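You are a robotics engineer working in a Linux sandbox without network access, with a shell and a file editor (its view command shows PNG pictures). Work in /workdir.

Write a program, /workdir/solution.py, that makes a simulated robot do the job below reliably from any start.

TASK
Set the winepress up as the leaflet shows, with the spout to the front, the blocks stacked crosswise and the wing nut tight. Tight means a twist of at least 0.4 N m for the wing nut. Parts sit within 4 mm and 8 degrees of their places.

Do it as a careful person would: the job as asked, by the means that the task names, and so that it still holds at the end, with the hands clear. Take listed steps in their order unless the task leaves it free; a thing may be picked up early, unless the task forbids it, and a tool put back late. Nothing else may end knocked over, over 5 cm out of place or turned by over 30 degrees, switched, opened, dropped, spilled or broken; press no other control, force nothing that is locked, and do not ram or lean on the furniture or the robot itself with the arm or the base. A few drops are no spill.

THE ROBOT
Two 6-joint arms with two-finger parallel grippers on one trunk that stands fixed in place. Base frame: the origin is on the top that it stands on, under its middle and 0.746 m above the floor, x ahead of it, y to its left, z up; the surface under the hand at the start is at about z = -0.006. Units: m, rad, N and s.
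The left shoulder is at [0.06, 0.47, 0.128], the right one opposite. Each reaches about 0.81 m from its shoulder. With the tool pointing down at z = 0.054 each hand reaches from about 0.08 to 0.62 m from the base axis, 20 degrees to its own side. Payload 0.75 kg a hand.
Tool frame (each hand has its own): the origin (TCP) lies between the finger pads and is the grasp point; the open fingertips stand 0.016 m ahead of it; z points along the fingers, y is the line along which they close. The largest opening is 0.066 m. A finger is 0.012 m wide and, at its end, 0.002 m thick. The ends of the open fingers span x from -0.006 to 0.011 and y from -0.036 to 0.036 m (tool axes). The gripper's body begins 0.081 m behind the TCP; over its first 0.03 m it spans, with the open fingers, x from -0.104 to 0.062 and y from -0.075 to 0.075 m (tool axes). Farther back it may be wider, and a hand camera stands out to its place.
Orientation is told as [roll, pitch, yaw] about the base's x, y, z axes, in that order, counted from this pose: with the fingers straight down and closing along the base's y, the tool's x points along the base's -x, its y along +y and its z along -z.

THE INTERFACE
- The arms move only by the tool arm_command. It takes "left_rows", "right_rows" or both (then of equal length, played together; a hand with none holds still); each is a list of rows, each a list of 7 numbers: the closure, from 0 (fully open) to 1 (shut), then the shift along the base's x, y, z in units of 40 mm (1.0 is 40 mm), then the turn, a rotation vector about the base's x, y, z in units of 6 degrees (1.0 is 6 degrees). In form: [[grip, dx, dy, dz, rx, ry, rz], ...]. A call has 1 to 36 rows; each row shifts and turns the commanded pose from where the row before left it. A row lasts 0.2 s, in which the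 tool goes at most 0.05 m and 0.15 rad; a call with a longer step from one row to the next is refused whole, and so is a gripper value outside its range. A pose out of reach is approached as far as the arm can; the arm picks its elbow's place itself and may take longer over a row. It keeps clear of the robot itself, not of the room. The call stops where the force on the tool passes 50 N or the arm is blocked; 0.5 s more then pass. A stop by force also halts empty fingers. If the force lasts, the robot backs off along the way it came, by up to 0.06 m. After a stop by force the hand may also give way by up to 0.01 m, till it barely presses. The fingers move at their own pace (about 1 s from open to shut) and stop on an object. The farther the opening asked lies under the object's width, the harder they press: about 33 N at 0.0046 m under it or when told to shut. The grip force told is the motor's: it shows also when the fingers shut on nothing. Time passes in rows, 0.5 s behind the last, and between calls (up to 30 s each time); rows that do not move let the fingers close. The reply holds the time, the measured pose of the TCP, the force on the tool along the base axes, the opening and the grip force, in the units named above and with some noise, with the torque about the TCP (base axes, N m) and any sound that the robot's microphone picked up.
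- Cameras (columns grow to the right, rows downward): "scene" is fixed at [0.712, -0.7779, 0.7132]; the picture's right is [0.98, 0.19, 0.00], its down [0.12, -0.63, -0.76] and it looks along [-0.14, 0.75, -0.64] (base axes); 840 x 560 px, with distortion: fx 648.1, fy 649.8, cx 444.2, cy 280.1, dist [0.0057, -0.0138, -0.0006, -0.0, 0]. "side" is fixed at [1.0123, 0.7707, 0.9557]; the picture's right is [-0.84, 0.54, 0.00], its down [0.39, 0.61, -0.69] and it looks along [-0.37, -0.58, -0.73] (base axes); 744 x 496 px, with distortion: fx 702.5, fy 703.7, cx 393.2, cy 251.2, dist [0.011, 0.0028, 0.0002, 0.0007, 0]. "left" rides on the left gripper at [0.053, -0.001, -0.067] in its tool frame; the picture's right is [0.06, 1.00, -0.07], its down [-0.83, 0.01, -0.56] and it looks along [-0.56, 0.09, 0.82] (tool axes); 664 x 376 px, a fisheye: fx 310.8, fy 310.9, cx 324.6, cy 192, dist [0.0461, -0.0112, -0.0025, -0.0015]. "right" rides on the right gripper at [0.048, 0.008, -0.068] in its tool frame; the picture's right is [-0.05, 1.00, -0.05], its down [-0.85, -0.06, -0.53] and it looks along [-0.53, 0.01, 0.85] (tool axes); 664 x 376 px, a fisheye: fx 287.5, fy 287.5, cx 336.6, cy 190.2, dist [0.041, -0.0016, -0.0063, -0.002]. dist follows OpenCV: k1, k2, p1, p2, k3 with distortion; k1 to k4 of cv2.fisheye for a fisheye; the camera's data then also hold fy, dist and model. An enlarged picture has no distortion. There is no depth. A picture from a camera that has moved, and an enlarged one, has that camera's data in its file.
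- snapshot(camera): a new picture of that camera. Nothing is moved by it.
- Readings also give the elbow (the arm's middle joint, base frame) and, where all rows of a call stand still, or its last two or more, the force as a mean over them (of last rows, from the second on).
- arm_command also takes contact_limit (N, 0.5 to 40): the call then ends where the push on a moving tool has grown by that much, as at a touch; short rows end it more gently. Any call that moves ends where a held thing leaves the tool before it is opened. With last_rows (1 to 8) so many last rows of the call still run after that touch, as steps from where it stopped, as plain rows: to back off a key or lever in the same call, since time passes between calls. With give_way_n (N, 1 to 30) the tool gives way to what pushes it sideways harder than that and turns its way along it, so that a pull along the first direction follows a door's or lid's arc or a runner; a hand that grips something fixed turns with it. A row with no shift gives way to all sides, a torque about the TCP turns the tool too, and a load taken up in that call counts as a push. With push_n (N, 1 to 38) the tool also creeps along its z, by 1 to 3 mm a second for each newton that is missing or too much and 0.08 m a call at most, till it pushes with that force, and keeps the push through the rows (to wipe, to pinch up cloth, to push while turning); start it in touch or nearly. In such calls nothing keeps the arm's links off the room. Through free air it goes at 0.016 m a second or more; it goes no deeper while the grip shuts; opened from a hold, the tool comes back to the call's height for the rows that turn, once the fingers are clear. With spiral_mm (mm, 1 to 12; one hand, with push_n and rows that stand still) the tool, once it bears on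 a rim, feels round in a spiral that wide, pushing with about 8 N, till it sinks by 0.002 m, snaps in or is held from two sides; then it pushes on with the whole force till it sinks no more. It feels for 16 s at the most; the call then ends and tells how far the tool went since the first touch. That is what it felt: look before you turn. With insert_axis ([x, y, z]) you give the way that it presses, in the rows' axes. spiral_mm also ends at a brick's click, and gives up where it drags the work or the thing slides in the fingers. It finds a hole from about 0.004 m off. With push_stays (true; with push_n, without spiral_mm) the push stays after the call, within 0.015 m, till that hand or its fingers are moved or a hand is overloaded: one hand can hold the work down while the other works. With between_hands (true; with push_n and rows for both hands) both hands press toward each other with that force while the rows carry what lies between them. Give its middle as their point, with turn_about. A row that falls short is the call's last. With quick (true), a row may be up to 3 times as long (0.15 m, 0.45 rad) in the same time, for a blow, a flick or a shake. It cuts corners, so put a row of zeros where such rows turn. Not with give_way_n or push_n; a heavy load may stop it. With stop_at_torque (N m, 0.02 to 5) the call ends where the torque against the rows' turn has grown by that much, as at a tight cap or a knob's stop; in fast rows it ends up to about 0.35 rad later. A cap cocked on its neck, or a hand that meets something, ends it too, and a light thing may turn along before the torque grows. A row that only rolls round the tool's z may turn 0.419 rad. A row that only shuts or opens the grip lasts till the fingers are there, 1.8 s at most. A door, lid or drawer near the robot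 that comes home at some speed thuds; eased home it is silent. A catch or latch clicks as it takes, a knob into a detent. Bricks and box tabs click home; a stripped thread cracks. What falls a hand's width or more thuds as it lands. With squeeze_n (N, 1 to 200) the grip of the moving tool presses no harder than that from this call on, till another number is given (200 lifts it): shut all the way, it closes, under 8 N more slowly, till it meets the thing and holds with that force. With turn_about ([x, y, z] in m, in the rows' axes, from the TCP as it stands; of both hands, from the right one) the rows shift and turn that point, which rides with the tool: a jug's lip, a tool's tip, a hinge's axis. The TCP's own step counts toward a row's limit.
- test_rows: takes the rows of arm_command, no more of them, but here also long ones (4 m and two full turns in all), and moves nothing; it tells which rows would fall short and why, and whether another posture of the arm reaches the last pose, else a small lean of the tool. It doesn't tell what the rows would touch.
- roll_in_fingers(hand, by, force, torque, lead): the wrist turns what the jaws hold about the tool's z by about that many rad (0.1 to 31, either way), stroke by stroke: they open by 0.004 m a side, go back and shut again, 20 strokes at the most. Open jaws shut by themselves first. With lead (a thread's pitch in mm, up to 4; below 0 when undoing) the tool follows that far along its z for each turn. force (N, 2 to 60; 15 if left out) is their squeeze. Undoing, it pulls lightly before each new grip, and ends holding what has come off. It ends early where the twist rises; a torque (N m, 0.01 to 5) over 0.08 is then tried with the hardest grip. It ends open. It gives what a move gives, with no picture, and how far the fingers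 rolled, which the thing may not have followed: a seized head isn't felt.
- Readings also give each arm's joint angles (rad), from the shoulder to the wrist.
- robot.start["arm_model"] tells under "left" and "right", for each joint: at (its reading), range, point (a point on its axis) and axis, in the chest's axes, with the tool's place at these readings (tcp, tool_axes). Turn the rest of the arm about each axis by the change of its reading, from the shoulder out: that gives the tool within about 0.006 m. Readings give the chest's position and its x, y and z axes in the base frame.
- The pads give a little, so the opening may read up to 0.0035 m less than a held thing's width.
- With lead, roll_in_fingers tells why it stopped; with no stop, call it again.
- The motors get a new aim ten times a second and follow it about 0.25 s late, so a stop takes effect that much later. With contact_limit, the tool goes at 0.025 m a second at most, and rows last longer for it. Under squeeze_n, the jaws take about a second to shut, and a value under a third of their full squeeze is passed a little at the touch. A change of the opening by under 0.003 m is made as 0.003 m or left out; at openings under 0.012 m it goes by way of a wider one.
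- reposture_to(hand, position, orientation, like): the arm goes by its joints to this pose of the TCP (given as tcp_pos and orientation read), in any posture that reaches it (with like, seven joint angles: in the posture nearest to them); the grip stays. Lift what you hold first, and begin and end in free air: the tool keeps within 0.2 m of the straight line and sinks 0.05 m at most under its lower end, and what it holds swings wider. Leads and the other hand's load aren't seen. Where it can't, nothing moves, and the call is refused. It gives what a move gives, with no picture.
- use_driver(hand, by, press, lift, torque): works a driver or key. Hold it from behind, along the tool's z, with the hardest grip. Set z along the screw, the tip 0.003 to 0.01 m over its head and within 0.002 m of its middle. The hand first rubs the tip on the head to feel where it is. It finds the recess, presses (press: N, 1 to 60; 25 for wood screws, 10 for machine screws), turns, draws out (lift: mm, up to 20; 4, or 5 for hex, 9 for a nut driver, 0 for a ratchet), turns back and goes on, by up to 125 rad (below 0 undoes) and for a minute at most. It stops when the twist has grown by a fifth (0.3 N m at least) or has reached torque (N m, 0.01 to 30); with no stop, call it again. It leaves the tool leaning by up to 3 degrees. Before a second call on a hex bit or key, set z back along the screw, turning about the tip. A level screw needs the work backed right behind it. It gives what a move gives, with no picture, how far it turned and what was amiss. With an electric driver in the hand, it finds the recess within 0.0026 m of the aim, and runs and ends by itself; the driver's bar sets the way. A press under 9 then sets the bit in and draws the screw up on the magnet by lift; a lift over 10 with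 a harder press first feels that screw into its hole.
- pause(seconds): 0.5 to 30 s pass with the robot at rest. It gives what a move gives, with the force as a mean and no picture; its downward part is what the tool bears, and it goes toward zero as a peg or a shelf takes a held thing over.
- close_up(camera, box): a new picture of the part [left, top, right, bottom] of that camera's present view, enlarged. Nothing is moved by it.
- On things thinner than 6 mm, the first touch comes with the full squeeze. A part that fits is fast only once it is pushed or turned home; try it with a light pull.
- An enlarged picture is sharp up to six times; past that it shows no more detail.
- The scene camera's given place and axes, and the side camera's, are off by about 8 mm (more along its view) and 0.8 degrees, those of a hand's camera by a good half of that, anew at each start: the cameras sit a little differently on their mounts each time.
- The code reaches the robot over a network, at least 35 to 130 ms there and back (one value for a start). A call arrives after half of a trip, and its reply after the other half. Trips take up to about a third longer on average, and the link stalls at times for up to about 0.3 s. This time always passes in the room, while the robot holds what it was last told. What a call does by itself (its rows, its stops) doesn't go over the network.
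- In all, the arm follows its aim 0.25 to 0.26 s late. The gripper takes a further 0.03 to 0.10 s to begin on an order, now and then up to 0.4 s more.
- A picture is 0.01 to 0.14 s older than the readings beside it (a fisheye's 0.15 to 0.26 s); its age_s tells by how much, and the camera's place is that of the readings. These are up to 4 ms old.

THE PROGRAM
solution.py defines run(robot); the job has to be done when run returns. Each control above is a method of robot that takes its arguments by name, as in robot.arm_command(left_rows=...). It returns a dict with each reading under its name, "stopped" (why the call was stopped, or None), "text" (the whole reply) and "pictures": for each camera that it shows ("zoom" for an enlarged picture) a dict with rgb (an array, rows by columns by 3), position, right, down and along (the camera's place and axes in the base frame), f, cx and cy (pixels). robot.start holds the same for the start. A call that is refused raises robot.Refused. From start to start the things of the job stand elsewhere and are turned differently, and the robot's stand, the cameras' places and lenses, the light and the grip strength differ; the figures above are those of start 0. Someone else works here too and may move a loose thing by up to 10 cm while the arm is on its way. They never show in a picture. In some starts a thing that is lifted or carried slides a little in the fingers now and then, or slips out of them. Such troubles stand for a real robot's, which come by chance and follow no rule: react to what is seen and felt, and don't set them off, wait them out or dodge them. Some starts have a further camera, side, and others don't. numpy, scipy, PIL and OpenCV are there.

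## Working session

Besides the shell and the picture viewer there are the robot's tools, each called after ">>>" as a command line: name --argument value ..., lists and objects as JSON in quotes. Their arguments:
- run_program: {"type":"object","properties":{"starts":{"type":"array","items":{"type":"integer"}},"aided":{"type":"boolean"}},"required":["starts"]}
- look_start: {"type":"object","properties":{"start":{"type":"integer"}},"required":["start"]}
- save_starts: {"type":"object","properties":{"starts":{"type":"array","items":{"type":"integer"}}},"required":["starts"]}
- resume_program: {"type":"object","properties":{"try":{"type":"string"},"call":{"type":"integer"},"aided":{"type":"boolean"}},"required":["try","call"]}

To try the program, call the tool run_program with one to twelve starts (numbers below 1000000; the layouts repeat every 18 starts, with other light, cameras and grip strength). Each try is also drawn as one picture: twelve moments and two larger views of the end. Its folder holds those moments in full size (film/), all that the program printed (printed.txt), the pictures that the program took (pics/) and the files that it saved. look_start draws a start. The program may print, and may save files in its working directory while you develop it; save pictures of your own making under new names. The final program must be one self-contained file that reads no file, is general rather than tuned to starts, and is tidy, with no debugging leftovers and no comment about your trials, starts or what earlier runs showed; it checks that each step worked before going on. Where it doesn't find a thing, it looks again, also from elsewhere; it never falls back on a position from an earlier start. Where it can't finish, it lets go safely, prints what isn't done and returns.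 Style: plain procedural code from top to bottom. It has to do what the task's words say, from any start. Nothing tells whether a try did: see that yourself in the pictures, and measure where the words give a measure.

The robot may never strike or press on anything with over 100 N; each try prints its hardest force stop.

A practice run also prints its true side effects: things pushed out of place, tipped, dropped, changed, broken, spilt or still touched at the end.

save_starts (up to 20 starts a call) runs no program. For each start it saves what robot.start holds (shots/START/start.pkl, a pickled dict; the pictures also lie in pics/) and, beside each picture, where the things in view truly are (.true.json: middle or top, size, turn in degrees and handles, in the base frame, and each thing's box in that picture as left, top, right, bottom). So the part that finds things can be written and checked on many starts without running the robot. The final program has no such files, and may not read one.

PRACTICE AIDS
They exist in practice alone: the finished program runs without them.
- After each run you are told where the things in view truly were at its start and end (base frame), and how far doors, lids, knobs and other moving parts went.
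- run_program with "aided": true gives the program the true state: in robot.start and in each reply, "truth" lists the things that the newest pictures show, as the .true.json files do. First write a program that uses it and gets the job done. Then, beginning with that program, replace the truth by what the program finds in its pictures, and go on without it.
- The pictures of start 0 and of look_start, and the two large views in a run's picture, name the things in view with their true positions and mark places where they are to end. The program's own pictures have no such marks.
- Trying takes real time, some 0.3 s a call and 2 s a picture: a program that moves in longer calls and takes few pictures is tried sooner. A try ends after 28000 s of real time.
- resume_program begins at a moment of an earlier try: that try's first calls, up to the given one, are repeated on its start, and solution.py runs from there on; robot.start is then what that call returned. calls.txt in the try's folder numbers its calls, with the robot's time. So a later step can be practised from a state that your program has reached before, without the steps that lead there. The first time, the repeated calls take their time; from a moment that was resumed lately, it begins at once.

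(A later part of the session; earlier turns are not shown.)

```bash
cd /workdir && cat src/f_plan.py
```

```text
# ---------------------------------------------------------------- choosing grips

WIDTHS = {"pan": [0.003], "basket": [0.004], "moon": [0.014], "block": [0.02], "plate": [0.0282], "nut": [0.03, 0.0093], "stand": [0.0116, 0.017]}
SEAT = {"pan": 0.034, "basket": 0.038, "moon": 0.095, "lower": 0.125, "upper": 0.145, "plate": 0.165, "nut": 0.1975}
TILTS = np.array([-30, -15, 0, 15, 27, 37, 45, 52, 61]) * DEG
MEETING_POINT = np.array([0.35, 0, 0.26])


def pinches(what):
    """Where a kind of thing can be pinched: (x, y, z) in mm, the azimuth along the pinched faces in degrees, and a cost."""
    around = range(0, 360, 15)
    if what == "pan":
        return [(*swept((75.5, 15.5), np.array([a * DEG]))[0], a + side, 0) for a in around if abs(a - 270) > 20 for side in (90, -90)]
    if what == "basket":
        return [(*swept((51.4, 68), np.array([a * DEG]))[0], a + side, 0) for a in around if 20 < a % 180 < 160 for side in (90, -90)]
    if what == "moon":
        return [(25, y, 21.5, a, (y / 35) ** 2) for y in (-22, -11, 0, 11, 22) for a in (90, -90)]
    if what == "block":
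        return [(x, 0, 11.5, a, (x / 50) ** 2) for x in (-32, -22, -11, 0, 11, 22, 32) for a in (0, 180)]
    if what == "stand" and state["seats"]:
        return [(*foot, a + 180, 0) for foot, a in zip(swept((85, 12), LEGS * DEG), LEGS)]
    if what in ("plate", "stand"):
        return [(0, 0, 18 if what == "plate" else 50, a, 0) for a in around]
    hub = [(0, 0, 13, a + side, (a / 35) ** 2) for a in (-30, -15, 0, 15, 30) for side in (0, 180)]
    return hub + [(x, 0, 25, a, 1.5) for x in (-35, 35) for a in (0, 180)]


def grips(name, lean=0.0):
    """All grips as tool poses in the thing's axes, leaning sideways by so much, and their costs."""
    table = np.array(pinches(kind(name)))
    pinch = frame(table[:, :3] * scale() / 1000) @ about(Z, table[:, 3] * DEG) @ about(X, lean)
    poses = pinch[:, None] @ pointing(0, TILTS) @ frame(-PAD)
    return poses.reshape(-1, 4, 4), (table[:, 4:] + ((TILTS - 0.4) / 1.0) ** 2).ravel()


def opening_for(name):
    return max(WIDTHS[kind(name)]) * scale() + 0.012


def holding(hand, pose):
    """The tool's pose that gives the held part this pose."""
    return pose @ inverse(state["belief"][held(hand)])


def hover_height(name, goal):
    """How far over its place, given in the stand's axes, a part is lined up."""
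    if kind(name) == "moon":
        return 0.027
    return SPINDLE_TOP * scale() - goal[2, 3] + 0.007 if norm(goal[:2, 3]) < 0.008 else 0.012


def backed_off(pose):
    """From where a hand looks at its grip before it takes it, and where it goes after letting go."""
    return raised(pose, 0.025) @ frame(Z * -0.045)


def overload(joints, mass):
    """A cost that grows as lifting this mass takes the shoulder to the end of its strength."""
    upper, fore, pose = links("left", joints)
    elbow, wrist, tcp = [norm((at - upper)[..., :2, 3]) for at in (fore, fore @ frame(X * FOREARM), pose)]
    return np.fmax((7 * elbow + 15 * wrist + (4 + 11.8 * mass) * tcp - 15) / 0.4, 0) ** 2


def strains(poses, rise, mass, spare):
    """The strain for each hand at tool poses and on the way up from them."""
    ways, result = (poses, backed_off(poses), *[raised(poses, height) for height in np.arange(rise, 0, -0.07)]), []
    for hand in HANDS:
        joints = [joints_for(hand, way) for way in ways]
        result.append(strain(np.array(joints), spare * (1 + mass)).max(0) + overload(joints[0], mass))
    return np.stack(result, -2)


def on_own_side(poses, spare):
    """For each hand, whether at these tool poses it leaves the other side of the meeting point free."""
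    result = []
    for hand, side in zip(HANDS, (1, -1)):
        centres, radii = body(hand, joints_for(hand, poses), 0.04)
        result.append(np.minimum((side * centres[..., 1] - radii).min(-1), side * (poses @ frame(PAD))[..., 1, 3]) > 0.017 * spare)
    return np.stack(result, -2)


def grip_crowding(name, pose, hand, tools, rise, tree):
    """The crowding of tool poses by the other things, on the way up too, and by the gripped thing at its pose."""
    joints = joints_for(hand, tools)
    ways = [joints, joints_for(hand, backed_off(tools))] + [joints_for(hand, raised(tools, height)) for height in np.arange(rise, 0, -0.05)]
    by_others = np.max([crowding(hand, way, opening_for(name), tree) for way in ways], 0)
    total = by_others + 0.5 * crowding(hand, joints, opening_for(name), cKDTree(apply(pose, skin(name))))
    return total + np.clip(total - 1, 0, 3)


def level_poses(name, spots):
    """Upright poses of a part over each of these spots, turned every way."""
    return (frame(spots)[:, None] @ about(Z, np.arange(0, 360, 30) * DEG) @ frame(-skin(name).mean(0) * [1, 1, 0])).reshape(-1, 4, 4)


def free_poses(name, tree):
    """Poses on the board at which a part can be put down to be gripped anew."""
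    grid = np.array([(x, y, 0) for x in np.linspace(-0.33, 0.33, 13) for y in (-0.11, -0.04, 0.04, 0.11)])
    spots = np.vstack([apply(place("board"), grid), [*middle_of(name)[:2], place("board")[2, 3]]])
    poses = level_poses(name, spots[over_board(spots, 0.04) & (tree.query(spots + 0.01 * Z)[0] > 0.03)])
    return poses[np.isinf(tree.query(apply(poses, skin(name)[:150]), distance_upper_bound=0.015)[0]).all(1)]


def likeness(poses, pose):
    return np.exp(-(((poses - pose) / [0.4, 0.4, 0.4, 0.03]) ** 2).sum((-1, -2)))


def cheapest_way(costs, starts, arrived, aloft):
    """The (pose, hand, grip) of each taking and leaving on the cheapest way, and the cost of going on from each taking."""
    onward = np.where(arrived[:, None], 0, np.full(costs.shape[:2], np.inf))
    for _ in range(3):
        leaving = (costs + (costs + onward[..., None]).min(0)).min(2)
        leaving = np.where(aloft[:, None], leaving[:, ::-1], leaving.min(1, keepdims=True))
        onward[~starts & ~arrived] = leaving[~starts & ~arrived]
    ahead = costs + onward[..., None]
    total, stops = costs + ahead.min(0), []
    at = total[starts].min((1, 2)).argmin()
    while total[at].min() < 25 and not arrived[at]:
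        hand = 1 - stops[-1][1] if stops and aloft[at] else total[at].min(1).argmin()
        grip = total[at, hand].argmin()
        stops += [(at, hand, grip), (ahead[:, hand, grip].argmin(), hand, grip)]
        at = stops[-1][0]
    return stops, total


def plan(name, goals, regrips):
    """The first leg of the cheapest way to bring a part to one of its goals, which are given in the stand's axes.

    Gives the cost, the hand, the grip, the pose to bring the part to, and the goal if that pose is one. With regrips,
    it may be put down or passed to the other hand. Crowding is dear to work out, so it is added along the best way only.
    """
    holder, tree, (level, grip_costs) = carrier(name), obstacles(name), grips(name)
    leans = np.array([0, -10, 10, -20, 20] if kind(name) in ("moon", "block") and not holder else [0]) * DEG
    groups = [[place(name)] * len(leans), [place("stand") @ goal for goal in goals]]
    groups += [level_poses(name, [MEETING_POINT]), free_poses(name, tree)] if regrips else []
    poses, group = np.concatenate(groups), np.repeat(range(len(groups)), [len(members) for members in groups])
    starts, arrived, aloft = group == 0, group == 1, (group == 2) | (group == 0) & bool(holder)
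    tools, spare = poses[:, None] @ level, np.ones((len(level), 1))
    tools[starts] = [place(name) @ grips(name, lean)[0] for lean in leans]
    if holder:
        tools[:, 0], grip_costs[0], spare[0] = holding(holder, poses), 0, 0.4
    rise, mass = max(hover_height(name, goals[0]), 0.025), state["mass"][kind(name)]
    costs = strains(tools, 0, mass, spare)
    costs[arrived] = strains(tools[arrived], rise, mass, spare)
    costs[aloft] += np.where(on_own_side(tools[aloft], spare[:, 0]), 0, np.inf)
    costs[starts] += (leans[:, None, None] / 0.25) ** 2
    costs += np.choose(group, [0, 0, 0.8, 1.3 + 1.5 * norm(poses[:, :2, 3] - poses[0, :2, 3])])[:, None, None] + grip_costs / 2
    for hand, pose, grip in state["tried"]:
        costs[:, HANDS.index(hand)] += 1.5 * likeness(poses, pose)[:, None] * likeness(tools, pose @ grip)
    checked = np.zeros(costs.shape, bool)
    if holder:
        kept = 0, HANDS.index(holder), 0
        costs[kept[:2] if norm(middle_of(name) - skin(name).mean(0) * Z - MEETING_POINT) < 0.02 else 0] = np.inf
        costs[kept], checked[kept] = 0, True
    while True:
        stops, total = cheapest_way(costs, starts, arrived, aloft)
        if not stops:
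            return np.inf, None, None, None, None
        if all(checked[stop] for stop in stops):
            (at, hand, grip), to = stops[0], stops[1][0]
            return total[stops[0]], HANDS[hand], inverse(poses[at]) @ tools[at, grip], poses[to], goals[to - len(leans)] if arrived[to] else None
        for at, hand, grip in [stop for stop in stops if not checked[stop]]:
            likely = np.argsort(np.where(checked[at, hand], np.inf, total[at, hand]))[:12]
            batch = np.unique([grip, *likely[np.isfinite(total[at, hand, likely]) & ~checked[at, hand, likely]]])
            costs[at, hand, batch] += grip_crowding(name, poses[at], HANDS[hand], tools[at, batch], rise if arrived[at] else 0.025, tree)
            checked[at, hand, batch] = True


def best_plan(name, goals):
    direct = plan(name, goals, False)
    return direct if direct[0] < 2.6 else plan(name, goals, True)


def places(step):
    """The places that the leaflet shows for a step, in the stand's axes: for each one, the poses that are alike."""
    def poses(x, y, *turns):
        return [frame(np.array([x, y, SEAT[step]]) * scale()) @ about(Z, degrees * DEG) for degrees in turns]
    if step == "pan":
        return [poses(0, 0, 0)]
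    if step == "basket":
        return [poses(0, 0, 0, 180)]
    if step == "moon":
        return [poses(0, 0, 0), poses(0, 0, 180)]
    if step == "lower":
        return [poses(0, 0.022, 0, 180), poses(0, -0.022, 0, 180)]
    if step == "upper":
        return [poses(0.022, 0, 90, 270), poses(-0.022, 0, 90, 270)]
    return [poses(0, 0, *range(0, 360, 15))]
```

```bash
cd /workdir && export OMP_NUM_THREADS=1 OPENBLAS_NUM_THREADS=1 && cat > tmp/t20.py <<'E'
exec(open('/workdir/dev/off.py').read())
import itertools
# tilt needed
for reach in (.55,.57,.59,.61,.63):
    o=[]
    for t in range(10,50,5):
        p=frame(SHOULDER['right']*[1,1,0]+[reach,0,.21])@pointing(0,t*DEG)@frame(-Z*.016); q=posture('right',p); o.append('%d:%.2f/%.2f'%(t,q[2],q[4]))
    print(reach,*o)
zs=np.linspace(16.15,-28,45); P=[]
for z in zs:
    k=(16.15-z)/44.15
    for y in np.linspace(.102*(16.15-z),1.67+k*19.7,6):
        P+=[(-1.5-16.2*k,y,z),(8.3+8.7*k,y,z),(0,y,z)]
P=np.array(P)
def depth(r,z,s):
    W=np.array(WING)*s; d=np.full(r.shape,99.)
    for a,b in zip(W[:-1],W[1:]):
        n=unit(np.array([-(b-a)[1],(b-a)[0]])); d=np.minimum(d,(r-a[0])*n[0]+(z-a[1])*n[1])
    return d
def ev(t,gap,u,h,s,roll,xo=0):
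    T=frame([u,0,h])@pointing(0,t*DEG)@about(Z,roll*DEG)@frame([-xo,0,-16.15]); o=[]
    for side in (1,-1):
        Q=apply(T,(P+[0,gap/2,0])*[1,side,1]); r=norm(Q[:,:2]); z=Q[:,2]; d=depth(np.sqrt(np.maximum(r*r-(4.65*s)**2,0)),z,s)
        hub=np.hypot(np.maximum(r-14.7*s,0),np.maximum(z-22.2*s,0)).min(); plate=z.min()+16*s
        base=np.arctan2(*(T[:2,1]*side)[::-1]); az=wrapped(np.arctan2(Q[:,1],Q[:,0])-base)-np.arcsin(4.65*s/r)
        i=np.where(d>0,az,9).argmin(); o.append((d.max(),min(hub,plate),az[i]/DEG,r[i],z[i]))
    return np.array(o)
if __name__=='__main__':
  for t in (20,25,30,35):
    R=[]
    for gap,u,h in itertools.product((48,52,56,60,66),(0,2,4,6,8),(4,7,10,13,16)):
        E=np.array([ev(t,gap,u,h*s,s,roll,3.4) for s in (.93,1) for roll in range(-180,180,30)])
        R.append((min(E[...,0].min(),E[...,1].min()),gap,u,h,E[...,0].min(),E[...,1].min()))
    print(t,np.array(sorted(R)[-3:]))
E
python3 tmp/t20.py
```

```text
0.55 10:0.64/1.69 15:0.86/1.51 20:1.02/1.34 25:1.16/1.19 30:1.29/1.04 35:1.40/0.89 40:1.51/0.75 45:1.61/0.61
0.57 10:nan/nan 15:0.65/1.60 20:0.87/1.40 25:1.03/1.24 30:1.18/1.08 35:1.30/0.93 40:1.41/0.78 45:1.51/0.63
0.59 10:nan/nan 15:nan/nan 20:0.66/1.49 25:0.88/1.30 30:1.05/1.13 35:1.19/0.97 40:1.31/0.81 45:1.42/0.66
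0.61 10:nan/nan 15:nan/nan 20:nan/nan 25:0.68/1.38 30:0.89/1.19 35:1.06/1.01 40:1.19/0.85 45:1.31/0.70
0.63 10:nan/nan 15:nan/nan 20:nan/nan 25:nan/nan 30:0.69/1.27 35:0.90/1.08 40:1.06/0.90 45:1.19/0.74
20 [[ 8.05 56.    2.   13.    8.05  9.85]
 [ 8.12 52.    0.   10.    8.12  8.88]
 [ 8.8  60.    4.   13.    8.8   9.73]]
25 [[ 6.82 56.    4.   13.    6.82  6.95]
 [ 6.95 56.    4.   10.    7.62  6.95]
 [ 7.13 52.    2.   10.    7.42  7.13]]
30 [[ 5.05 52.    2.   10.    5.05  6.1 ]
 [ 5.2  60.    6.   10.    5.2   5.57]
 [ 5.54 56.    4.   10.    5.54  5.83]]
35 [[ 2.93 52.    4.   10.    3.92  2.93]
 [ 3.06 56.    4.   10.    3.06  4.54]
 [ 3.28 48.    2.    7.    3.59  3.28]]/workdir/tmp/t20.py:25: RuntimeWarning: invalid value encountered in arcsin
  base=np.arctan2(*(T[:2,1]*side)[::-1]); az=wrapped(np.arctan2(Q[:,1],Q[:,0])-base)-np.arcsin(4.65*s/r)
```

```bash
cd /workdir && export OMP_NUM_THREADS=1 OPENBLAS_NUM_THREADS=1 && cat > tmp/t21.py <<'E'
__name__='x'; exec(open('tmp/t20.py').read()); np.set_printoptions(precision=0)
for t,gap,u,h,xo in ((25,56,4,12,3.4),(25,58,5.5,12,2),(25,58,5.5,12,0),(30,58,6,10,2),(20,58,4.5,13,2)):
    print(t,gap,u,h,xo)
    for roll in range(-180,180,30):
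        e=ev(t,gap,u,h,.96,roll,xo); print(' ',roll,e[0],e[1],'imb %.1f'%((e[0,2]-e[1,2])*DEG*15),'lead %.0f'%(e[:,2].mean()-(wrapped(np.arctan2(np.cos(t*DEG)*np.sin(roll*DEG),np.cos(roll*DEG))-roll*DEG))/DEG)) if xo==2 and t==25 else print('%.1f'%((e[0,2]-e[1,2])*DEG*15),end=' ')
    print()
E
python3 tmp/t21.py
```

```text
0.55 10:0.64/1.69 15:0.86/1.51 20:1.02/1.34 25:1.16/1.19 30:1.29/1.04 35:1.40/0.89 40:1.51/0.75 45:1.61/0.61
0.57 10:nan/nan 15:0.65/1.60 20:0.87/1.40 25:1.03/1.24 30:1.18/1.08 35:1.30/0.93 40:1.41/0.78 45:1.51/0.63
0.59 10:nan/nan 15:nan/nan 20:0.66/1.49 25:0.88/1.30 30:1.05/1.13 35:1.19/0.97 40:1.31/0.81 45:1.42/0.66
0.61 10:nan/nan 15:nan/nan 20:nan/nan 25:0.68/1.38 30:0.89/1.19 35:1.06/1.01 40:1.19/0.85 45:1.31/0.70
0.63 10:nan/nan 15:nan/nan 20:nan/nan 25:nan/nan 30:0.69/1.27 35:0.90/1.08 40:1.06/0.90 45:1.19/0.74
25 56 4 12 3.4
-4.5 -4.7 -3.7 -2.0 -0.5 0.9 2.5 3.0 1.5 -0.2 -1.2 -2.7 
25 58 5.5 12 2
  -180 [ 11.  15. -38.  37.  32.] [ 11.  15. -29.  31.  15.] imb -2.1 lead -33
  -150 [ 10.  11. -39.  41.  29.] [ 11.  16. -27.  32.  20.] imb -3.0 lead -31
  -120 [ 10.   8. -36.  42.  28.] [ 10.  17. -25.  30.  32.] imb -2.7 lead -28
  -90 [ 10.   7. -29.  42.  29.] [  8.  18. -24.  30.  32.] imb -1.4 lead -26
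  -60 [ 10.   8. -25.  27.   9.] [ 11.  17. -24.  30.  32.] imb -0.2 lead -27
  -30 [ 11.  11. -26.  28.   9.] [ 11.  17. -29.  32.  32.] imb 0.9 lead -30
  0 [ 11.  15. -25.  30.  13.] [ 11.  15. -35.  36.  32.] imb 2.5 lead -30
  30 [ 11.  17. -23.  30.  31.] [ 11.  11. -36.  40.  30.] imb 3.3 lead -27
  60 [ 11.  17. -23.  30.  32.] [ 10.   8. -32.  41.  29.] imb 2.4 lead -25
  90 [  8.  18. -21.  30.  32.] [ 10.   7. -27.  27.   8.] imb 1.6 lead -24
  120 [ 10.  17. -22.  30.  31.] [ 10.   8. -28.  28.   9.] imb 1.6 lead -27
  150 [ 11.  16. -30.  32.  32.] [ 10.  11. -31.  29.   9.] imb 0.2 lead -33

25 58 5.5 12 0
-0.6 -1.7 -1.2 0.2 1.6 2.5 4.1 4.8 3.8 3.5 3.6 2.0 
30 58 6 10 2
-3.5 -3.4 -2.7 -0.9 0.3 2.0 3.7 4.0 2.5 1.5 0.3 -1.6 
20 58 4.5 13 2
-1.4 -2.6 -2.3 -1.3 0.0 0.6 2.1 2.5 2.0 1.2 1.4 0.6 
```

```bash
cd /workdir && export OMP_NUM_THREADS=1 OPENBLAS_NUM_THREADS=1 && cat > tmp/ed1.py <<'E'
exec(open('dev/ed.py').read())
redef('slide_under_wrist','')
sub('''    if what == "stand" and state["seats"]:
        return [(*foot, a + 180, 0) for foot, a in zip(swept((85, 12), LEGS * DEG), LEGS)]
''','')
sub('"stand": [0.0116, 0.017]','"stand": [0.0116]')
sub('OVER_WINGS = 0.023\n','FORK, OVER_WINGS, WING_LEAD = 0.06, 0.045, 28 * DEG\n')
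redef('over_nut','''
def over_nut(hand, roll, back=0.0):
    """The tool astride the nut's hub and as upright as its reach allows, rolled clockwise and drawn back by so much."""
    centre, tilts = place("nut")[:3, 3] + 0.025 * scale() * Z, np.arange(46) * DEG
    poses = frame(centre) @ pointing(bearing(hand, centre), tilts)
    return poses[(strain(joints_for(hand, poses), 0.4) + 100 * tilts).argmin()] @ about(Z, roll) @ frame((-0.002, 0, -back))
''')
redef('wind','''
def wind(hand, seated):
    """Turns the nut through one stroke of the wrist, with the open fingers against both wings. Gives the torques felt.

    The stroke ends where the nut seats. Once it has, it ends at twice the torque asked or where the whole press turns.
    """
    first = (bearing(hand, place("nut")[:3, 3]) - heading(place("nut")) - 75 * DEG) % np.pi - 160 * DEG
    step, limit = (5 * DEG, 2 * TIGHT) if seated else (14 * DEG, SEATED)
    drive(hand, route(hand, [read_joints(hand), joints_for(hand, over_nut(hand, first, OVER_WINGS))], 0.03))
    settle(hand, over_nut(hand, first), 0.0015)
    before, torques = place("stand"), []
    for roll in np.arange(first + 20 * DEG, 160 * DEG, step):
        glide(hand, over_nut(hand, roll), 0.05)
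        torques.append((motor_torques(hand) - torque_bounds(hand, read_joints(hand))[1])[5])
        state["belief"]["nut"] = nudged(place("nut"), -np.clip(roll - first - 55 * DEG + WING_LEAD, 0, step) * np.array([0, 0, PITCH, 0, 0, 1]))
        if seated:
            watch_nut(hand, "scene")
        if torques[-1] > limit or abs(difference(place("stand"), before)[5]) > 7 * DEG:
            break
    glide(hand, over_nut(hand, roll - 25 * DEG))
    glide(hand, over_nut(hand, roll - 25 * DEG, OVER_WINGS))
    watch_nut(hand, other(hand), "scene")
    return torques
''')
sub('hand, torques = slide_under_wrist(), [0.0]','hand, torques = min(HANDS, key=lambda hand: reach_to(hand, 0)), [0.0]')
sub('''    open_to(hand, FULL_OPENING)
    travel(hand, over_nut(hand, 0, OVER_WINGS + 0.01))''','''    open_to(hand, FORK)
    travel(hand, over_nut(hand, 0, OVER_WINGS))''')
E
python3 tmp/ed1.py && sed -i "s/^wrap('slide_stand'.*/wrap('slide_stand',lambda r,c,h,g,w:log('SLID %.1f'%c,h,mm(difference(w[-1],w[0])).round(),'miss',mm(difference(place('stand'),w[-1])).round(),_st()))/" dev/hooks.py
cat > dev/e10.py <<'E'
def rel(pic=True):
    if pic: picture('scene',middle_of('nut'),.15)
    T={t['name']:t for t in TRUTH[0]}; s,n=T['winepress stand'],T.get('wing nut',dict(yaw=0,centre=[0,0,0])); return (n['yaw']-s['yaw'])%360,n['centre'],s['yaw'],s['centre'][:2],s['tilt'],'bl('+stack_truth().split('bl(',1)[1]
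def wt(h): return (motor_torques(h)-torque_bounds(h,read_joints(h))[1])[5]
def unwind(h):
    first=160*DEG-(-(bearing(h,place('nut')[:3,3])-heading(place('nut')))-75*DEG)%np.pi
    drive(h,route(h,[read_joints(h),joints_for(h,over_nut(h,first,OVER_WINGS))],.03)); settle(h,over_nut(h,first),.0015)
    for roll in np.arange(first-20*DEG,-160*DEG,-20*DEG):
        glide(h,over_nut(h,roll),.05); state['belief']['nut']=nudged(place('nut'),np.clip(first-roll-55*DEG+WING_LEAD,0,20*DEG)*np.array([0,0,PITCH,0,0,1]))
    glide(h,over_nut(h,roll+25*DEG)); glide(h,over_nut(h,roll+25*DEG,OVER_WINGS)); watch_nut(h,other(h),'scene'); log('WIND undone',rel())
def _run(robot):
    begin(robot); state['tried']=[]
    log('STEP',rel())
    wrap('watch_nut',lambda r,h,*f:len(f)==1 and log('TQ %.2f roll %.0f tilt %.0f'%(wt(h),read_joints(h)[5]/DEG,np.arccos(-tool(h)[2,2])/DEG),mm(difference(tool(h),over_nut(h,read_joints(h)[5])))[:3],rel(False)))
    log('STEP',tighten(),rel())
    for _ in range(2): unwind('right')
    log('STEP',tighten(),rel())
E
python3 dev/resume.py 024_start30 step_tighten dev/e10.py; grep -n "difference(place(\"nut\"), place(\"plate\"))" src/*.py; python3 - <<'E'
import numpy as np
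# check of first: closing line azimuth = bearing - roll + 90; wing is 55deg ahead (clockwise): heading = bearing - first + 90 - 55
for b,h in ((50,10),(50,100),(-40,33)):
    f=(b-h-75)%180-160; print((b-f+90-h)%180)
E
```

```text
resume at call 787
src/h_nut.py:177:            return difference(place("nut"), place("plate"))[2] < 0.023 * scale() + 0.003
145
145
145
```

```bash
cd /workdir && sed -i 's/heading(place("nut")) - 75 \* DEG/heading(place("nut")) + 15 * DEG/' src/h_nut.py && sed -i "s/)))-75\*DEG)/)))+15*DEG)/" dev/e10.py && grep -n "15\*DEG" dev/e10.py | head -2 && python3 dev/resume.py 024_start30 step_tighten dev/e10.py
```

```text
6:    first=160*DEG-(-(bearing(h,place('nut')[:3,3])-heading(place('nut')))+15*DEG)%np.pi
resume at call 787
```

>>> resume_program --try "024_start30" --call 787 --aided true

```text
start 30: the program ran to its end; ended at 1577 s after 125 calls; force stops 0; side effects: none; picture: runs/031_start30/film.png
truly, at the start (base frame, m): winepress stand middle [0.554, -0.023, 0.11], turned -107.0 degrees; juice pan middle [0.403, -0.363, 0.02], turned 12.0 degrees; pulp basket middle [0.451, 0.172, 0.043], turned -88.0 degrees; half moon board middle [0.631, -0.229, 0.021], turned 155.0 degrees; half moon board middle [0.58, -0.422, 0.017], turned -29.0 degrees; press block middle [0.615, 0.153, 0.017], turned 11.0 degrees; press block middle [0.565, 0.229, 0.017], turned 5.0 degrees; press block middle [0.576, 0.267, 0.017], turned 4.0 degrees; press block middle [0.571, 0.322, 0.017], turned 147.0 degrees; pressure plate middle [0.445, 0.368, 0.018], turned 158.0 degrees; wing nut middle [0.641, -0.127, 0.023], turned 120.0 degrees; yellow t-shirt middle [0.382, 0.719, 0.027], its own corners (two of the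 hem, then the upper outer ends) [[0.46, 0.73, -0.003], [0.389, 0.716, -0.003], [0.325, 0.813, -0.004], [0.442, 0.646, -0.004]], the middle of its top edge [0.297, 0.735, 0.0], 21% lying open; winepress leaflet middle [0.2, -0.045, 0.128], turned 89.0 degrees; winepress work board middle [0.526, -0.003, 0.001], turned 94.0 degrees
truly, at the end (base frame, m): winepress stand middle [0.498, -0.033, 0.11], turned -111.0 degrees; juice pan middle [0.47, -0.022, 0.053], turned -109.0 degrees; pulp basket middle [0.481, -0.026, 0.079], turned 73.0 degrees; half moon board middle [0.473, -0.049, 0.112], turned -112.0 degrees; half moon board middle [0.491, -0.004, 0.112], turned 69.0 degrees; press block middle [0.462, -0.018, 0.136], turned -111.0 degrees; press block middle [0.501, -0.033, 0.136], turned -111.0 degrees; press block middle [0.476, -0.045, 0.155], turned -21.0 degrees; press block middle [0.49, -0.007, 0.155], turned 159.0 degrees; pressure plate middle [0.481, -0.027, 0.175], turned 62.0 degrees; wing nut middle [0.481, -0.026, 0.203], turned -50.0 degrees; winepress work board middle [0.526, -0.003, 0.001], turned 94.0 degrees; winepress leaflet middle [0.2, -0.045, 0.128], turned 89.0 degrees
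FAILED Trouble("out of the right arm's reach")
```

```bash
cd /workdir; W=230 ./lg 031_start30 0 2000 'STEP|TQ|WIND|JUMP|TURN'; tail -25 runs/031_start30/log.txt | cut -c1-200
```

```text
c788 STEP (322.0, [0.481, -0.027, 0.202], -111.0, [0.498, -0.033], 0, 'bl(-1,-22 y-0) bl(-1,20 y-0) bl(-21,1 y-90) bl(20,1 y90) pl(1,1 y173) nu(0,0 y-38)')
c788 STEP tighten
c794 TURN nut 0.0
c806 WIND right 0 -3 20 gap -0.7 yaw 26 [(0.202, -154.0, 0)] [([0.498, -0.033], -111.0, 0)] pa(-1,-1 y2) ba(-0,-1 y-176) mo(-1,0 y180) mo(1,-0 y-0) bl(-1,-22 y-0) bl(-1,20 y-0) bl(-21,1 y-90) bl(20,1 y90) pl(1,1 y173) nu(0,0 y-43)
c812 TQ -0.05 roll -103 tilt 31 [-0.9 0.7 0.5] (317.0, [0.481, -0.027, 0.202], -111.0, [0.498, -0.033], 0, 'bl(-1,-22 y-0) bl(-1,20 y-0) bl(-21,1 y-90) bl(20,1 y90) pl(1,1 y173) nu(0,0 y-43)')
c815 TQ 0.03 roll -98 tilt 31 [0.5 -0.3 0.6] (317.0, [0.481, -0.027, 0.202], -111.0, [0.498, -0.033], 0, 'bl(-1,-22 y-0) bl(-1,20 y-0) bl(-21,1 y-90) bl(20,1 y90) pl(1,1 y173) nu(0,0 y-43)')
c818 TQ 0.24 roll -94 tilt 32 [2.4 -1.7 1.2] (315.0, [0.481, -0.027, 0.202], -111.0, [0.498, -0.033], 0, 'bl(-1,-22 y-0) bl(-1,20 y-0) bl(-21,1 y-90) bl(20,1 y90) pl(0,0 y173) nu(0,0 y-45)')
c821 TQ 0.23 roll -89 tilt 31 [0.9 -2.1 0.6] (311.0, [0.481, -0.027, 0.202], -111.0, [0.498, -0.033], 0, 'bl(-1,-22 y-0) bl(-1,20 y-0) bl(-21,1 y-90) bl(20,1 y90) pl(0,0 y173) nu(0,0 y-49)')
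c824 TQ 0.31 roll -84 tilt 30 [0.6 -1.6 -0.2] (306.0, [0.481, -0.027, 0.202], -111.0, [0.498, -0.033], 0, 'bl(-1,-22 y-0) bl(-1,20 y-0) bl(-21,1 y-90) bl(20,1 y90) pl(0,0 y173) nu(0,0 y-54)')
c827 TQ 0.47 roll -79 tilt 31 [0.7 -1.4 -0.3] (302.0, [0.481, -0.027, 0.202], -111.0, [0.498, -0.033], 0, 'bl(-1,-21 y-0) bl(-1,20 y-0) bl(-21,1 y-90) bl(19,1 y90) pl(0,0 y172) nu(0,0 y-58)')
c830 TQ 0.55 roll -74 tilt 31 [0.7 -1.5 -0.4] (297.0, [0.481, -0.027, 0.202], -111.0, [0.498, -0.033], 0, 'bl(-2,-22 y-0) bl(-1,20 y-0) bl(-21,1 y-90) bl(19,1 y90) pl(0,0 y172) nu(0,0 y-63)')
c833 TQ 0.76 roll -70 tilt 31 [0.7 -1.5 -0.1] (292.0, [0.481, -0.026, 0.202], -111.0, [0.498, -0.033], 0, 'bl(-2,-21 y-0) bl(-1,20 y-0) bl(-21,2 y-90) bl(19,2 y90) pl(0,0 y172) nu(-0,-0 y-68)')
c836 TQ 0.78 roll -64 tilt 32 [0.8 -1.6 -0.1] (286.0, [0.483, -0.025, 0.203], -111.0, [0.499, -0.032], 1, 'bl(-2,-21 y-1) bl(-1,21 y-0) bl(-22,1 y-90) bl(19,2 y89) pl(-1,1 y172) nu(-1,1 y-74)')
c839 TQ 0.99 roll -60 tilt 32 [0.2 -1.7 0.3] (282.0, [0.483, -0.024, 0.203], -111.0, [0.499, -0.032], 1, 'bl(-3,-21 y-1) bl(-2,21 y-0) bl(-22,1 y-91) bl(18,2 y89) pl(-1,1 y172) nu(-2,0 y-78)')
c844 WIND right 1 -5 3 24 23 31 47 55 76 78 99 gap -0.7 yaw -9 [(0.202, 171.0, 0)] [([0.498, -0.033], -111.0, 0)] pa(-1,-1 y2) ba(-1,-1 y-176) mo(-2,0 y180) mo(-0,-0 y-1) bl(-2,-21 y-1) bl(-1,20 y-0) bl(-22,0 y-91) bl(19,1 y89) pl
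c845 STEP True (282.0, [0.481, -0.026, 0.202], -111.0, [0.498, -0.033], 0, 'bl(-2,-21 y-1) bl(-1,20 y-0) bl(-22,0 y-91) bl(19,1 y89) pl(-0,-0 y172) nu(-0,-0 y-78)')
c864 WIND undone (84.0, [0.481, -0.026, 0.203], -111.0, [0.498, -0.033], 0, 'bl(-2,-22 y-0) bl(-1,20 y-0) bl(-22,0 y-90) bl(19,1 y90) pl(-0,-0 y173) nu(-0,-0 y84)')
c882 WIND undone (245.0, [0.481, -0.026, 0.204], -111.0, [0.498, -0.033], 0, 'bl(-1,-21 y-0) bl(-1,21 y-0) bl(-21,2 y-90) bl(19,2 y90) pl(0,1 y173) nu(-0,-0 y-115)')
c882 STEP tighten
c887 TURN nut 0.0
c911 WIND right 0 -1 8 -1 1 3 8 2 8 2 4 12 2 -1 8 gap -0.2 yaw 131 [(0.203, -50.0, 0)] [([0.498, -0.033], -111.0, 0)] pa(-1,1 y2) ba(-0,-0 y-176) mo(-1,1 y180) mo(0,1 y-1) bl(-1,-21 y-0) bl(-1,21 y-0) bl(-21,2 y-90) bl(19,2 y90) p
 log('STEP',tighten(),rel())
    try: _run(Spy(robot))
         ~~~~^^^^^^^^^^^^
  File "solution.py", line 2162, in _run
    log('STEP',tighten(),rel())
               ~~~~~~~^^
  File "solution.py", line 2067, in g
    r=f(*a,**k)
  File "solution.py", line 1857, in tighten
    torques = wind(hand, torques[-1] > SEATED)
  File "solution.py", line 2067, in g
    r=f(*a,**k)
  File "solution.py", line 1831, in wind
    settle(hand, over_nut(hand, first), 0.0015)
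    ~~~~~~^^^^^^^^^^^^^^^^^^^^^^^^^^^^^^^^^^^^^
  File "solution.py", line 816, in settle
    glide(hand, pose)
    ~~~~~^^^^^^^^^^^^
  File "solution.py", line 2067, in g
    r=f(*a,**k)
  File "solution.py", line 806, in glide
    raise Trouble(f"out of the {hand} arm's reach")
<run_path>.Trouble: out of the right arm's reach

c912 t1576 PRINT FAILED Trouble("out of the right arm's reach")
c912 t1576 END wall 632
```

```bash
cd /workdir && export OMP_NUM_THREADS=1 OPENBLAS_NUM_THREADS=1 && cat > tmp/t22.py <<'E'
exec(open('/workdir/dev/off.py').read())
run=sys.argv[1]
D=drives(run)
if len(sys.argv)>2:
  for d in D[-4:]: print(d['c'],len(d['path']),d['path'][0],d['path'][-1],d['q'],d['aim'])
restore(run,'end'); R={c:(kw,r) for c,kw,r,h in rows(run)}
for l in open(f'runs/{run}/log.txt'):
    if ' TQ ' in l:
        c=max(k for k in R if k<=int(l.split()[0][1:])); kw,r=R[c]; h=list(kw)[0][:-5]; state['reply']=R[max(k for k in R if k<c)][1]; q0=read_joints(h); state['reply']=r; q=read_joints(h)
        b,f=torque_bounds(h,q); tau=motor_torques(h)-(b+f)/2-(f-b)/2*np.clip((q-q0)/.003,-1,1); J=jacobian(h,q)
        P=np.diag(np.array([4,4,4,.4,.4,10])**2); w=P@J@np.linalg.solve(J.T@P@J+np.diag(np.array([.3,2,1.5,.07,.3,.05])**2),tau)
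        print(l.split('(')[1][:5],l.split()[3],tau,w)
E
python3 tmp/t22.py 031_start30 1
```

```text
906 1 [ 0.81  0.58  0.87 -0.02  1.18  2.62] [ 0.81  0.58  0.87 -0.02  1.18  2.62] [ 0.82  0.58  0.87 -0.03  1.18  2.63] [ 0.81  0.55  0.88 -0.02  1.18  2.62]
907 8 [ 0.81  0.58  0.87 -0.03  1.18  2.58] [ 0.81  0.59  0.86 -0.02  1.18  2.19] [ 0.81  0.59  0.87 -0.    1.18  2.18] [ 0.81  0.6   0.86 -0.02  1.18  2.18]
908 4 [ 0.81  0.56  0.88 -0.01  1.2   2.18] [ 0.81  0.5   0.88 -0.02  1.25  2.19] [ 0.81  0.51  0.87 -0.02  1.27  2.18] [ 0.81  0.47  0.89 -0.02  1.25  2.18]
912 26 [ 0.81  0.51  0.87 -0.02  1.27  2.07] [ 0.82  0.51  0.87 -0.03  1.26 -0.84] [ 0.82  0.53  0.73 -0.02  1.37 -0.84] [ 0.82  0.48  0.86 -0.03  1.26 -0.84]
317.0 -0.05 [-0.3  -0.05  0.93  0.23 -0.04 -0.05] [ 0.71 -0.36 -0.64  0.24  0.22  0.23]
317.0 0.03 [ 0.54 -1.97 -2.07  0.09  0.04  0.03] [-1.49 -0.18  2.73 -0.06 -0.02 -0.07]
315.0 0.24 [ 0.86  0.42 -0.76  0.01 -0.03  0.24] [-1.3   1.54  0.26 -0.21 -0.21 -0.44]
311.0 0.23 [ 0.61  0.96  0.8  -0.06  0.07  0.23] [-1.    1.25 -1.16 -0.21 -0.22 -0.43]
306.0 0.31 [ 0.77  0.72  1.11  0.01 -0.4   0.31] [-0.1   2.7  -1.1  -0.12 -0.27 -0.5 ]
302.0 0.47 [ 1.07 -0.18 -1.05  0.21  0.08  0.47] [-2.26  1.54  0.83 -0.16 -0.13 -0.65]
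297.0 0.55 [ 0.63  4.94 -0.65  0.4   0.27  0.55] [-0.74  2.1  -3.04 -0.    0.12 -0.59]
292.0 0.76 [0.59 1.42 1.05 0.66 0.15 0.76] [-1.42  1.63 -1.75  0.22  0.25 -0.69]
286.0 0.78 [ 0.84 -0.25 -1.    0.51  0.13  0.78] [-2.39  1.44  0.78  0.05  0.11 -0.84]
282.0 0.99 [-0.03  4.28  0.77  0.73  0.28  0.99] [-0.42  1.69 -3.6   0.32  0.41 -0.85]
```

```bash
cd /workdir && export OMP_NUM_THREADS=1 OPENBLAS_NUM_THREADS=1 && cat > tmp/t23.py <<'E'
exec(open('/workdir/dev/off.py').read())
run=sys.argv[1]; np.set_printoptions(precision=3)
D=drives(run)
def mm(d): return np.r_[d[:3]*1e3,d[3:]/DEG].round(1)
for d in D:
  if len(d['path'])>3: print(d['c'],len(d['path']),d['q'],'pose-path',mm(difference(links('right',d['q'])[2],links('right',d['path'][-1])[2])),'aim-path',mm(difference(links('right',d['aim'])[2],links('right',d['path'][-1])[2])),d['tau'].round(1))
E
python3 tmp/t23.py 031_start30
```

```text
790 5 [ 0.809  0.483  0.881 -0.013  1.244  0.005] pose-path [-1.8 -2.  10.2  0.9 -1.   0.2] aim-path [ 0.6  2.2 -6.8 -0.5  0.4  0. ] [ 0.3  2.  -1.5 -0.   0.3  0. ]
795 19 [ 0.803  0.545  0.796  0.01   1.348 -2.262] pose-path [-0.2 -1.  -2.  -1.5  3.3  0.4] aim-path [  0.3   1.9 -10.5  -0.8   0.6   0.2] [-0.   1.6 -0.4 -0.  -0.2 -0. ]
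796 4 [ 0.815  0.582  0.883 -0.023  1.169 -2.253] pose-path [ 0.1 -0.1 -2.4 -0.2 -0.1  0.3] aim-path [ -0.2   1.4 -11.1  -0.7   0.7   0. ] [ 0.3  1.8  1.5 -0.1 -0.3  0. ]
802 8 [ 0.815  0.581  0.869 -0.006  1.178 -2.082] pose-path [-1.9  2.1  2.5  1.   0.6 -0.3] aim-path [-2.  -2.  17.1  1.2 -1.1  0.1] [-0.1 -3.6  0.2  0.1 -0.3 -0. ]
803 4 [ 0.811  0.5    0.878 -0.019  1.254 -2.098] pose-path [ 2.1 -0.9  1.8 -0.  -0.2  0.2] aim-path [-2.9 -3.7 15.   0.8 -1.   0.1] [ 0.3 -3.7  1.  -0.1  0.3 -0. ]
808 4 [ 0.814  0.588  0.882 -0.017  1.179 -2.156] pose-path [-1.  -0.7 -7.2 -0.5  0.8  0.1] aim-path [ 0.9  2.6 -6.8 -0.4  0.2  0.2] [ 0.1  1.9 -1.8 -0.1 -0.4 -0. ]
840 7 [ 0.814  0.601  0.827  0.01   1.189 -1.422] pose-path [-2.7  3.9  4.3  1.9  1.9 -1.5] aim-path [ 1.9  0.3 -7.4 -0.5  0.5 -0. ] [-0.3  2.2 -1.4  0.1  0.2 -0. ]
841 4 [ 0.815  0.504  0.864 -0.019  1.241 -1.456] pose-path [ 1.   0.6  4.8  0.4 -0.2 -0. ] aim-path [-4.  -2.7 15.2  0.8 -1.   0.2] [ 0.4 -3.4  0.5 -0.1  0.3 -0.1]
846 16 [ 0.815  0.55   0.797 -0.048  1.327  0.375] pose-path [ 2.4 -2.6 -4.2 -2.6  0.5 -0.6] aim-path [ 2.5  0.3 -6.8 -0.5  0.4 -0.2] [-0.1  1.9 -1.5  0.   0.3  0. ]
847 4 [ 0.815  0.594  0.853 -0.018  1.188  0.377] pose-path [-2.7  0.6 -1.4  0.1  0.2 -0.2] aim-path [  1.5  -0.1 -11.2  -0.7   0.7  -0. ] [-0.3  1.8  1.5  0.1 -0.2  0. ]
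859 8 [ 0.816  0.575  0.893 -0.028  1.159 -2.343] pose-path [-0.1 -1.1 -1.7 -0.9 -0.1  0.5] aim-path [ 0.2  1.9 -7.3 -0.5  0.5  0. ] [ 0.1  2.2 -1.6  0.1  0.3  0.1]
860 4 [ 0.816  0.485  0.903 -0.025  1.22  -2.331] pose-path [ 1.6  1.5  3.5  0.1 -0.4 -0.1] aim-path [-3.7 -2.9 14.9  1.  -0.8 -0. ] [ 0.1 -3.6  0.5  0.1  0.3  0.1]
865 26 [ 0.81   0.537  0.824 -0.021  1.312  0.678] pose-path [-0.2 -1.3 -6.6 -2.5  2.2 -0.3] aim-path [ 2.2  0.7 -6.7 -0.4  0.6 -0.2] [-0.3  2.1 -1.2  0.1  0.3  0. ]
866 4 [ 0.809  0.598  0.844 -0.024  1.188  0.679] pose-path [ 1.5 -0.7 -0.8  0.  -0.3 -0.4] aim-path [  1.4  -0.  -11.2  -0.7   0.7  -0. ] [-0.5  2.2  1.6  0.1 -0.2  0.1]
877 8 [ 0.818  0.562  0.902 -0.037  1.142 -2.025] pose-path [ 1.  -1.6  3.2 -0.2 -1.   0. ] aim-path [-2.5 -1.  20.9  1.4 -1.3  0. ] [ 0.4 -2.8 -2.2 -0.1  0.3  0. ]
878 4 [ 0.82   0.489  0.899 -0.028  1.231 -2.019] pose-path [-0.1  1.2  0.8 -0.3  0.  -0.2] aim-path [-2.4 -4.2 14.9  1.  -0.8 -0.2] [-0.1 -3.9 -0.5  0.1  0.3  0.1]
883 19 [ 0.822  0.531  0.83  -0.052  1.29   0.033] pose-path [ 0.9  0.6 -4.4 -2.3  0.6 -0.8] aim-path [ 2.3  0.8 -6.7 -0.4  0.5 -0.2] [-0.   1.9 -1.2 -0.1  0.1  0. ]
888 8 [ 0.812  0.522  0.838 -0.     1.289 -0.897] pose-path [-1.7  0.4 -1.2  0.3  1.8  0.3] aim-path [-1.8 -3.5 15.7  1.2 -1.1 -0. ] [-0.1 -3.5 -2.   0.1  0.1 -0. ]
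889 4 [ 0.813  0.585  0.877 -0.027  1.16  -0.901] pose-path [ 1.7 -1.9 -3.5 -0.5  0.1  0.2] aim-path [ -0.2   1.5 -11.2  -0.7   0.7   0. ] [ 0.3  1.9  1.5 -0.1 -0.4  0. ]
907 8 [ 0.809  0.587  0.869 -0.003  1.183  2.184] pose-path [-2.7  1.4 -2.1  0.3  0.8  0.2] aim-path [ 1.9  0.3 -7.3 -0.5  0.5 -0. ] [-0.3  1.7  0.1  0.1 -0.4  0. ]
908 4 [ 0.807  0.507  0.871 -0.018  1.266  2.182] pose-path [ 0.7 -1.1 -1.6 -0.5  0.4  0. ] aim-path [-2.1 -4.4 15.1  0.9 -0.9 -0.1] [-0.2 -3.5 -2.  -0.1  0.3 -0.1]
912 26 [ 0.816  0.534  0.733 -0.023  1.375 -0.839] pose-path [-2.1 -2.9 24.7 -0.2  0.6 -0.3] aim-path [-2.6 -1.2 19.9  1.5 -1.6  0.2] [ 0.2  1.9 -0.  -0.1  0.3 -0.1]
```

```bash
cd /workdir && export OMP_NUM_THREADS=1 OPENBLAS_NUM_THREADS=1 && cat > tmp/ed1.py <<'E'
exec(open('dev/ed.py').read())
sub('FORK, OVER_WINGS, WING_LEAD = 0.06, 0.045, 28 * DEG\n','FORK, OVER_WINGS, PLAY = 0.06, 0.06, 27 * DEG\n')
sub('SEATED, TIGHT = 0.16, 0.4','SEATED, TIGHT = 0.2, 0.4')
sub('strain(joints_for(hand, poses), 0.4) + 100','strain(joints_for(hand, poses), 0.6) + 100')
sub('''    if not np.isfinite(strain(path, spare=0)).all() or np.abs(np.diff([read_joints(hand), *path], axis=0)).max() > 0.7:
''','''    within = np.isfinite(strain(path, spare=0))
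    if not (within[within.argmax():].all() and np.abs(np.diff([read_joints(hand), *path], axis=0)).max() < 0.7):
''')
redef('wind','''
def wind(hand, torques):
    """Turns the nut through one stroke of the wrist, with the open fingers against both wings, and adds to the torques felt.

    From where the nut seats it goes by small steps. It ends at well over twice the torque asked or where the whole press turns.
    """
    roll = first = (bearing(hand, place("nut")[:3, 3]) - heading(place("nut")) + 15 * DEG) % np.pi - 160 * DEG
    drive(hand, route(hand, [read_joints(hand), joints_for(hand, over_nut(hand, roll, OVER_WINGS))], 0.03))
    settle(hand, over_nut(hand, roll, 0.04), 0.003, 0.005)
    settle(hand, over_nut(hand, roll), 0.0015)
    before = place("stand")
    while roll < 150 * DEG and abs(difference(place("stand"), before)[5]) < 7 * DEG:
        step = (5 if max(torques[-8:]) > SEATED else 14) * DEG
        roll += step
        glide(hand, over_nut(hand, roll), 0.05)
        torques.append((motor_torques(hand) - torque_bounds(hand, read_joints(hand))[1])[5])
        state["belief"]["nut"] = nudged(place("nut"), -np.clip(roll - first - PLAY, 0, step) * np.array([0, 0, PITCH, 0, 0, 1]))
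        if torques[-1] > SEATED:
            watch_nut(hand, "scene")
        if torques[-1] > 2.25 * TIGHT:
            break
    glide(hand, over_nut(hand, roll - PLAY))
    glide(hand, over_nut(hand, roll - PLAY, OVER_WINGS))
    watch_nut(hand, other(hand), "scene")
''')
sub('        torques = wind(hand, torques[-1] > SEATED)\n','        wind(hand, torques)\n')
E
python3 tmp/ed1.py; sed -i "s/^wrap('wind',lambda r,h,s:log('WIND',h,int(s),' '.join('%.0f'%(x\*100) for x in r)/NT=[0]\ndef _nt(t): a=t[NT[0] if NT[0]<len(t) else 0:]; NT[0]=len(t); return a\nwrap('wind',lambda r,h,s:log('WIND',h,' '.join('%.0f'%(x*100) for x in _nt(s))/" dev/hooks.py; grep -c _nt dev/hooks.py
python3 - <<'E'
s=open('/workdir/dev/e10.py').read().replace('55*DEG+WING_LEAD','PLAY')
s=s[:s.index("    log('STEP',tighten()")]+'''    _r=reach_to
    globals()['reach_to']=lambda h,s:-_r(h,s)
    log('STEP',tighten(),rel()); stand_by('left',[over_nut('right',0)])
    globals()['reach_to']=_r
    open_to('right',FORK); travel('right',over_nut('right',0,OVER_WINGS)); find_again('stand','right')
    for _ in range(2): unwind('right')
    NT[0]=0; log('STEP',tighten(),rel())
'''
open('/workdir/dev/e10.py','w').write(s)
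E
python3 dev/resume.py 024_start30 step_tighten dev/e10.py
```

```text
2
resume at call 787
```

>>> resume_program --try "024_start30" --call 787 --aided true

```text
start 30: the program ran to its end; ended at 1437 s after 53 calls; force stops 0; side effects: cider nut is still touched; picture: runs/032_start30/film.png
truly, at the start (base frame, m): winepress stand middle [0.554, -0.023, 0.11], turned -107.0 degrees; juice pan middle [0.403, -0.363, 0.02], turned 12.0 degrees; pulp basket middle [0.451, 0.172, 0.043], turned -88.0 degrees; half moon board middle [0.631, -0.229, 0.021], turned 155.0 degrees; half moon board middle [0.58, -0.422, 0.017], turned -29.0 degrees; press block middle [0.615, 0.153, 0.017], turned 11.0 degrees; press block middle [0.565, 0.229, 0.017], turned 5.0 degrees; press block middle [0.576, 0.267, 0.017], turned 4.0 degrees; press block middle [0.571, 0.322, 0.017], turned 147.0 degrees; pressure plate middle [0.445, 0.368, 0.018], turned 158.0 degrees; wing nut middle [0.641, -0.127, 0.023], turned 120.0 degrees; yellow t-shirt middle [0.382, 0.719, 0.027], its own corners (two of the hem, then the upper outer ends) [[0.46, 0.73, -0.003], [0.389, 0.716, -0.003], [0.325, 0.813, -0.004], [0.442, 0.646, -0.004]], the middle of its top edge [0.297, 0.735, 0.0], 21% lying open; winepress leaflet middle [0.2, -0.045, 0.128], turned 89.0 degrees; winepress work board middle [0.526, -0.003, 0.001], turned 94.0 degrees
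truly, at the end (base frame, m): winepress stand middle [0.487, -0.028, 0.116], turned -111.0 degrees; juice pan middle [0.463, -0.019, 0.057], turned -109.0 degrees; pulp basket middle [0.472, -0.022, 0.084], turned 73.0 degrees; half moon board middle [0.461, -0.043, 0.117], turned -112.0 degrees; half moon board middle [0.479, 0.001, 0.117], turned 69.0 degrees; press block middle [0.448, -0.012, 0.138], turned -112.0 degrees; press block middle [0.486, -0.027, 0.142], turned -111.0 degrees; press block middle [0.46, -0.039, 0.159], turned -22.0 degrees; press block middle [0.474, -0.001, 0.159], turned 158.0 degrees; pressure plate middle [0.464, -0.02, 0.18], turned 60.0 degrees; wing nut middle [0.461, -0.018, 0.207], turned 172.0 degrees; winepress work board middle [0.526, -0.002, 0.001], turned 94.0 degrees; winepress leaflet middle [0.2, -0.045, 0.128], turned 89.0 degrees
FAILED Trouble('the nut has not turned with the fingers')
```

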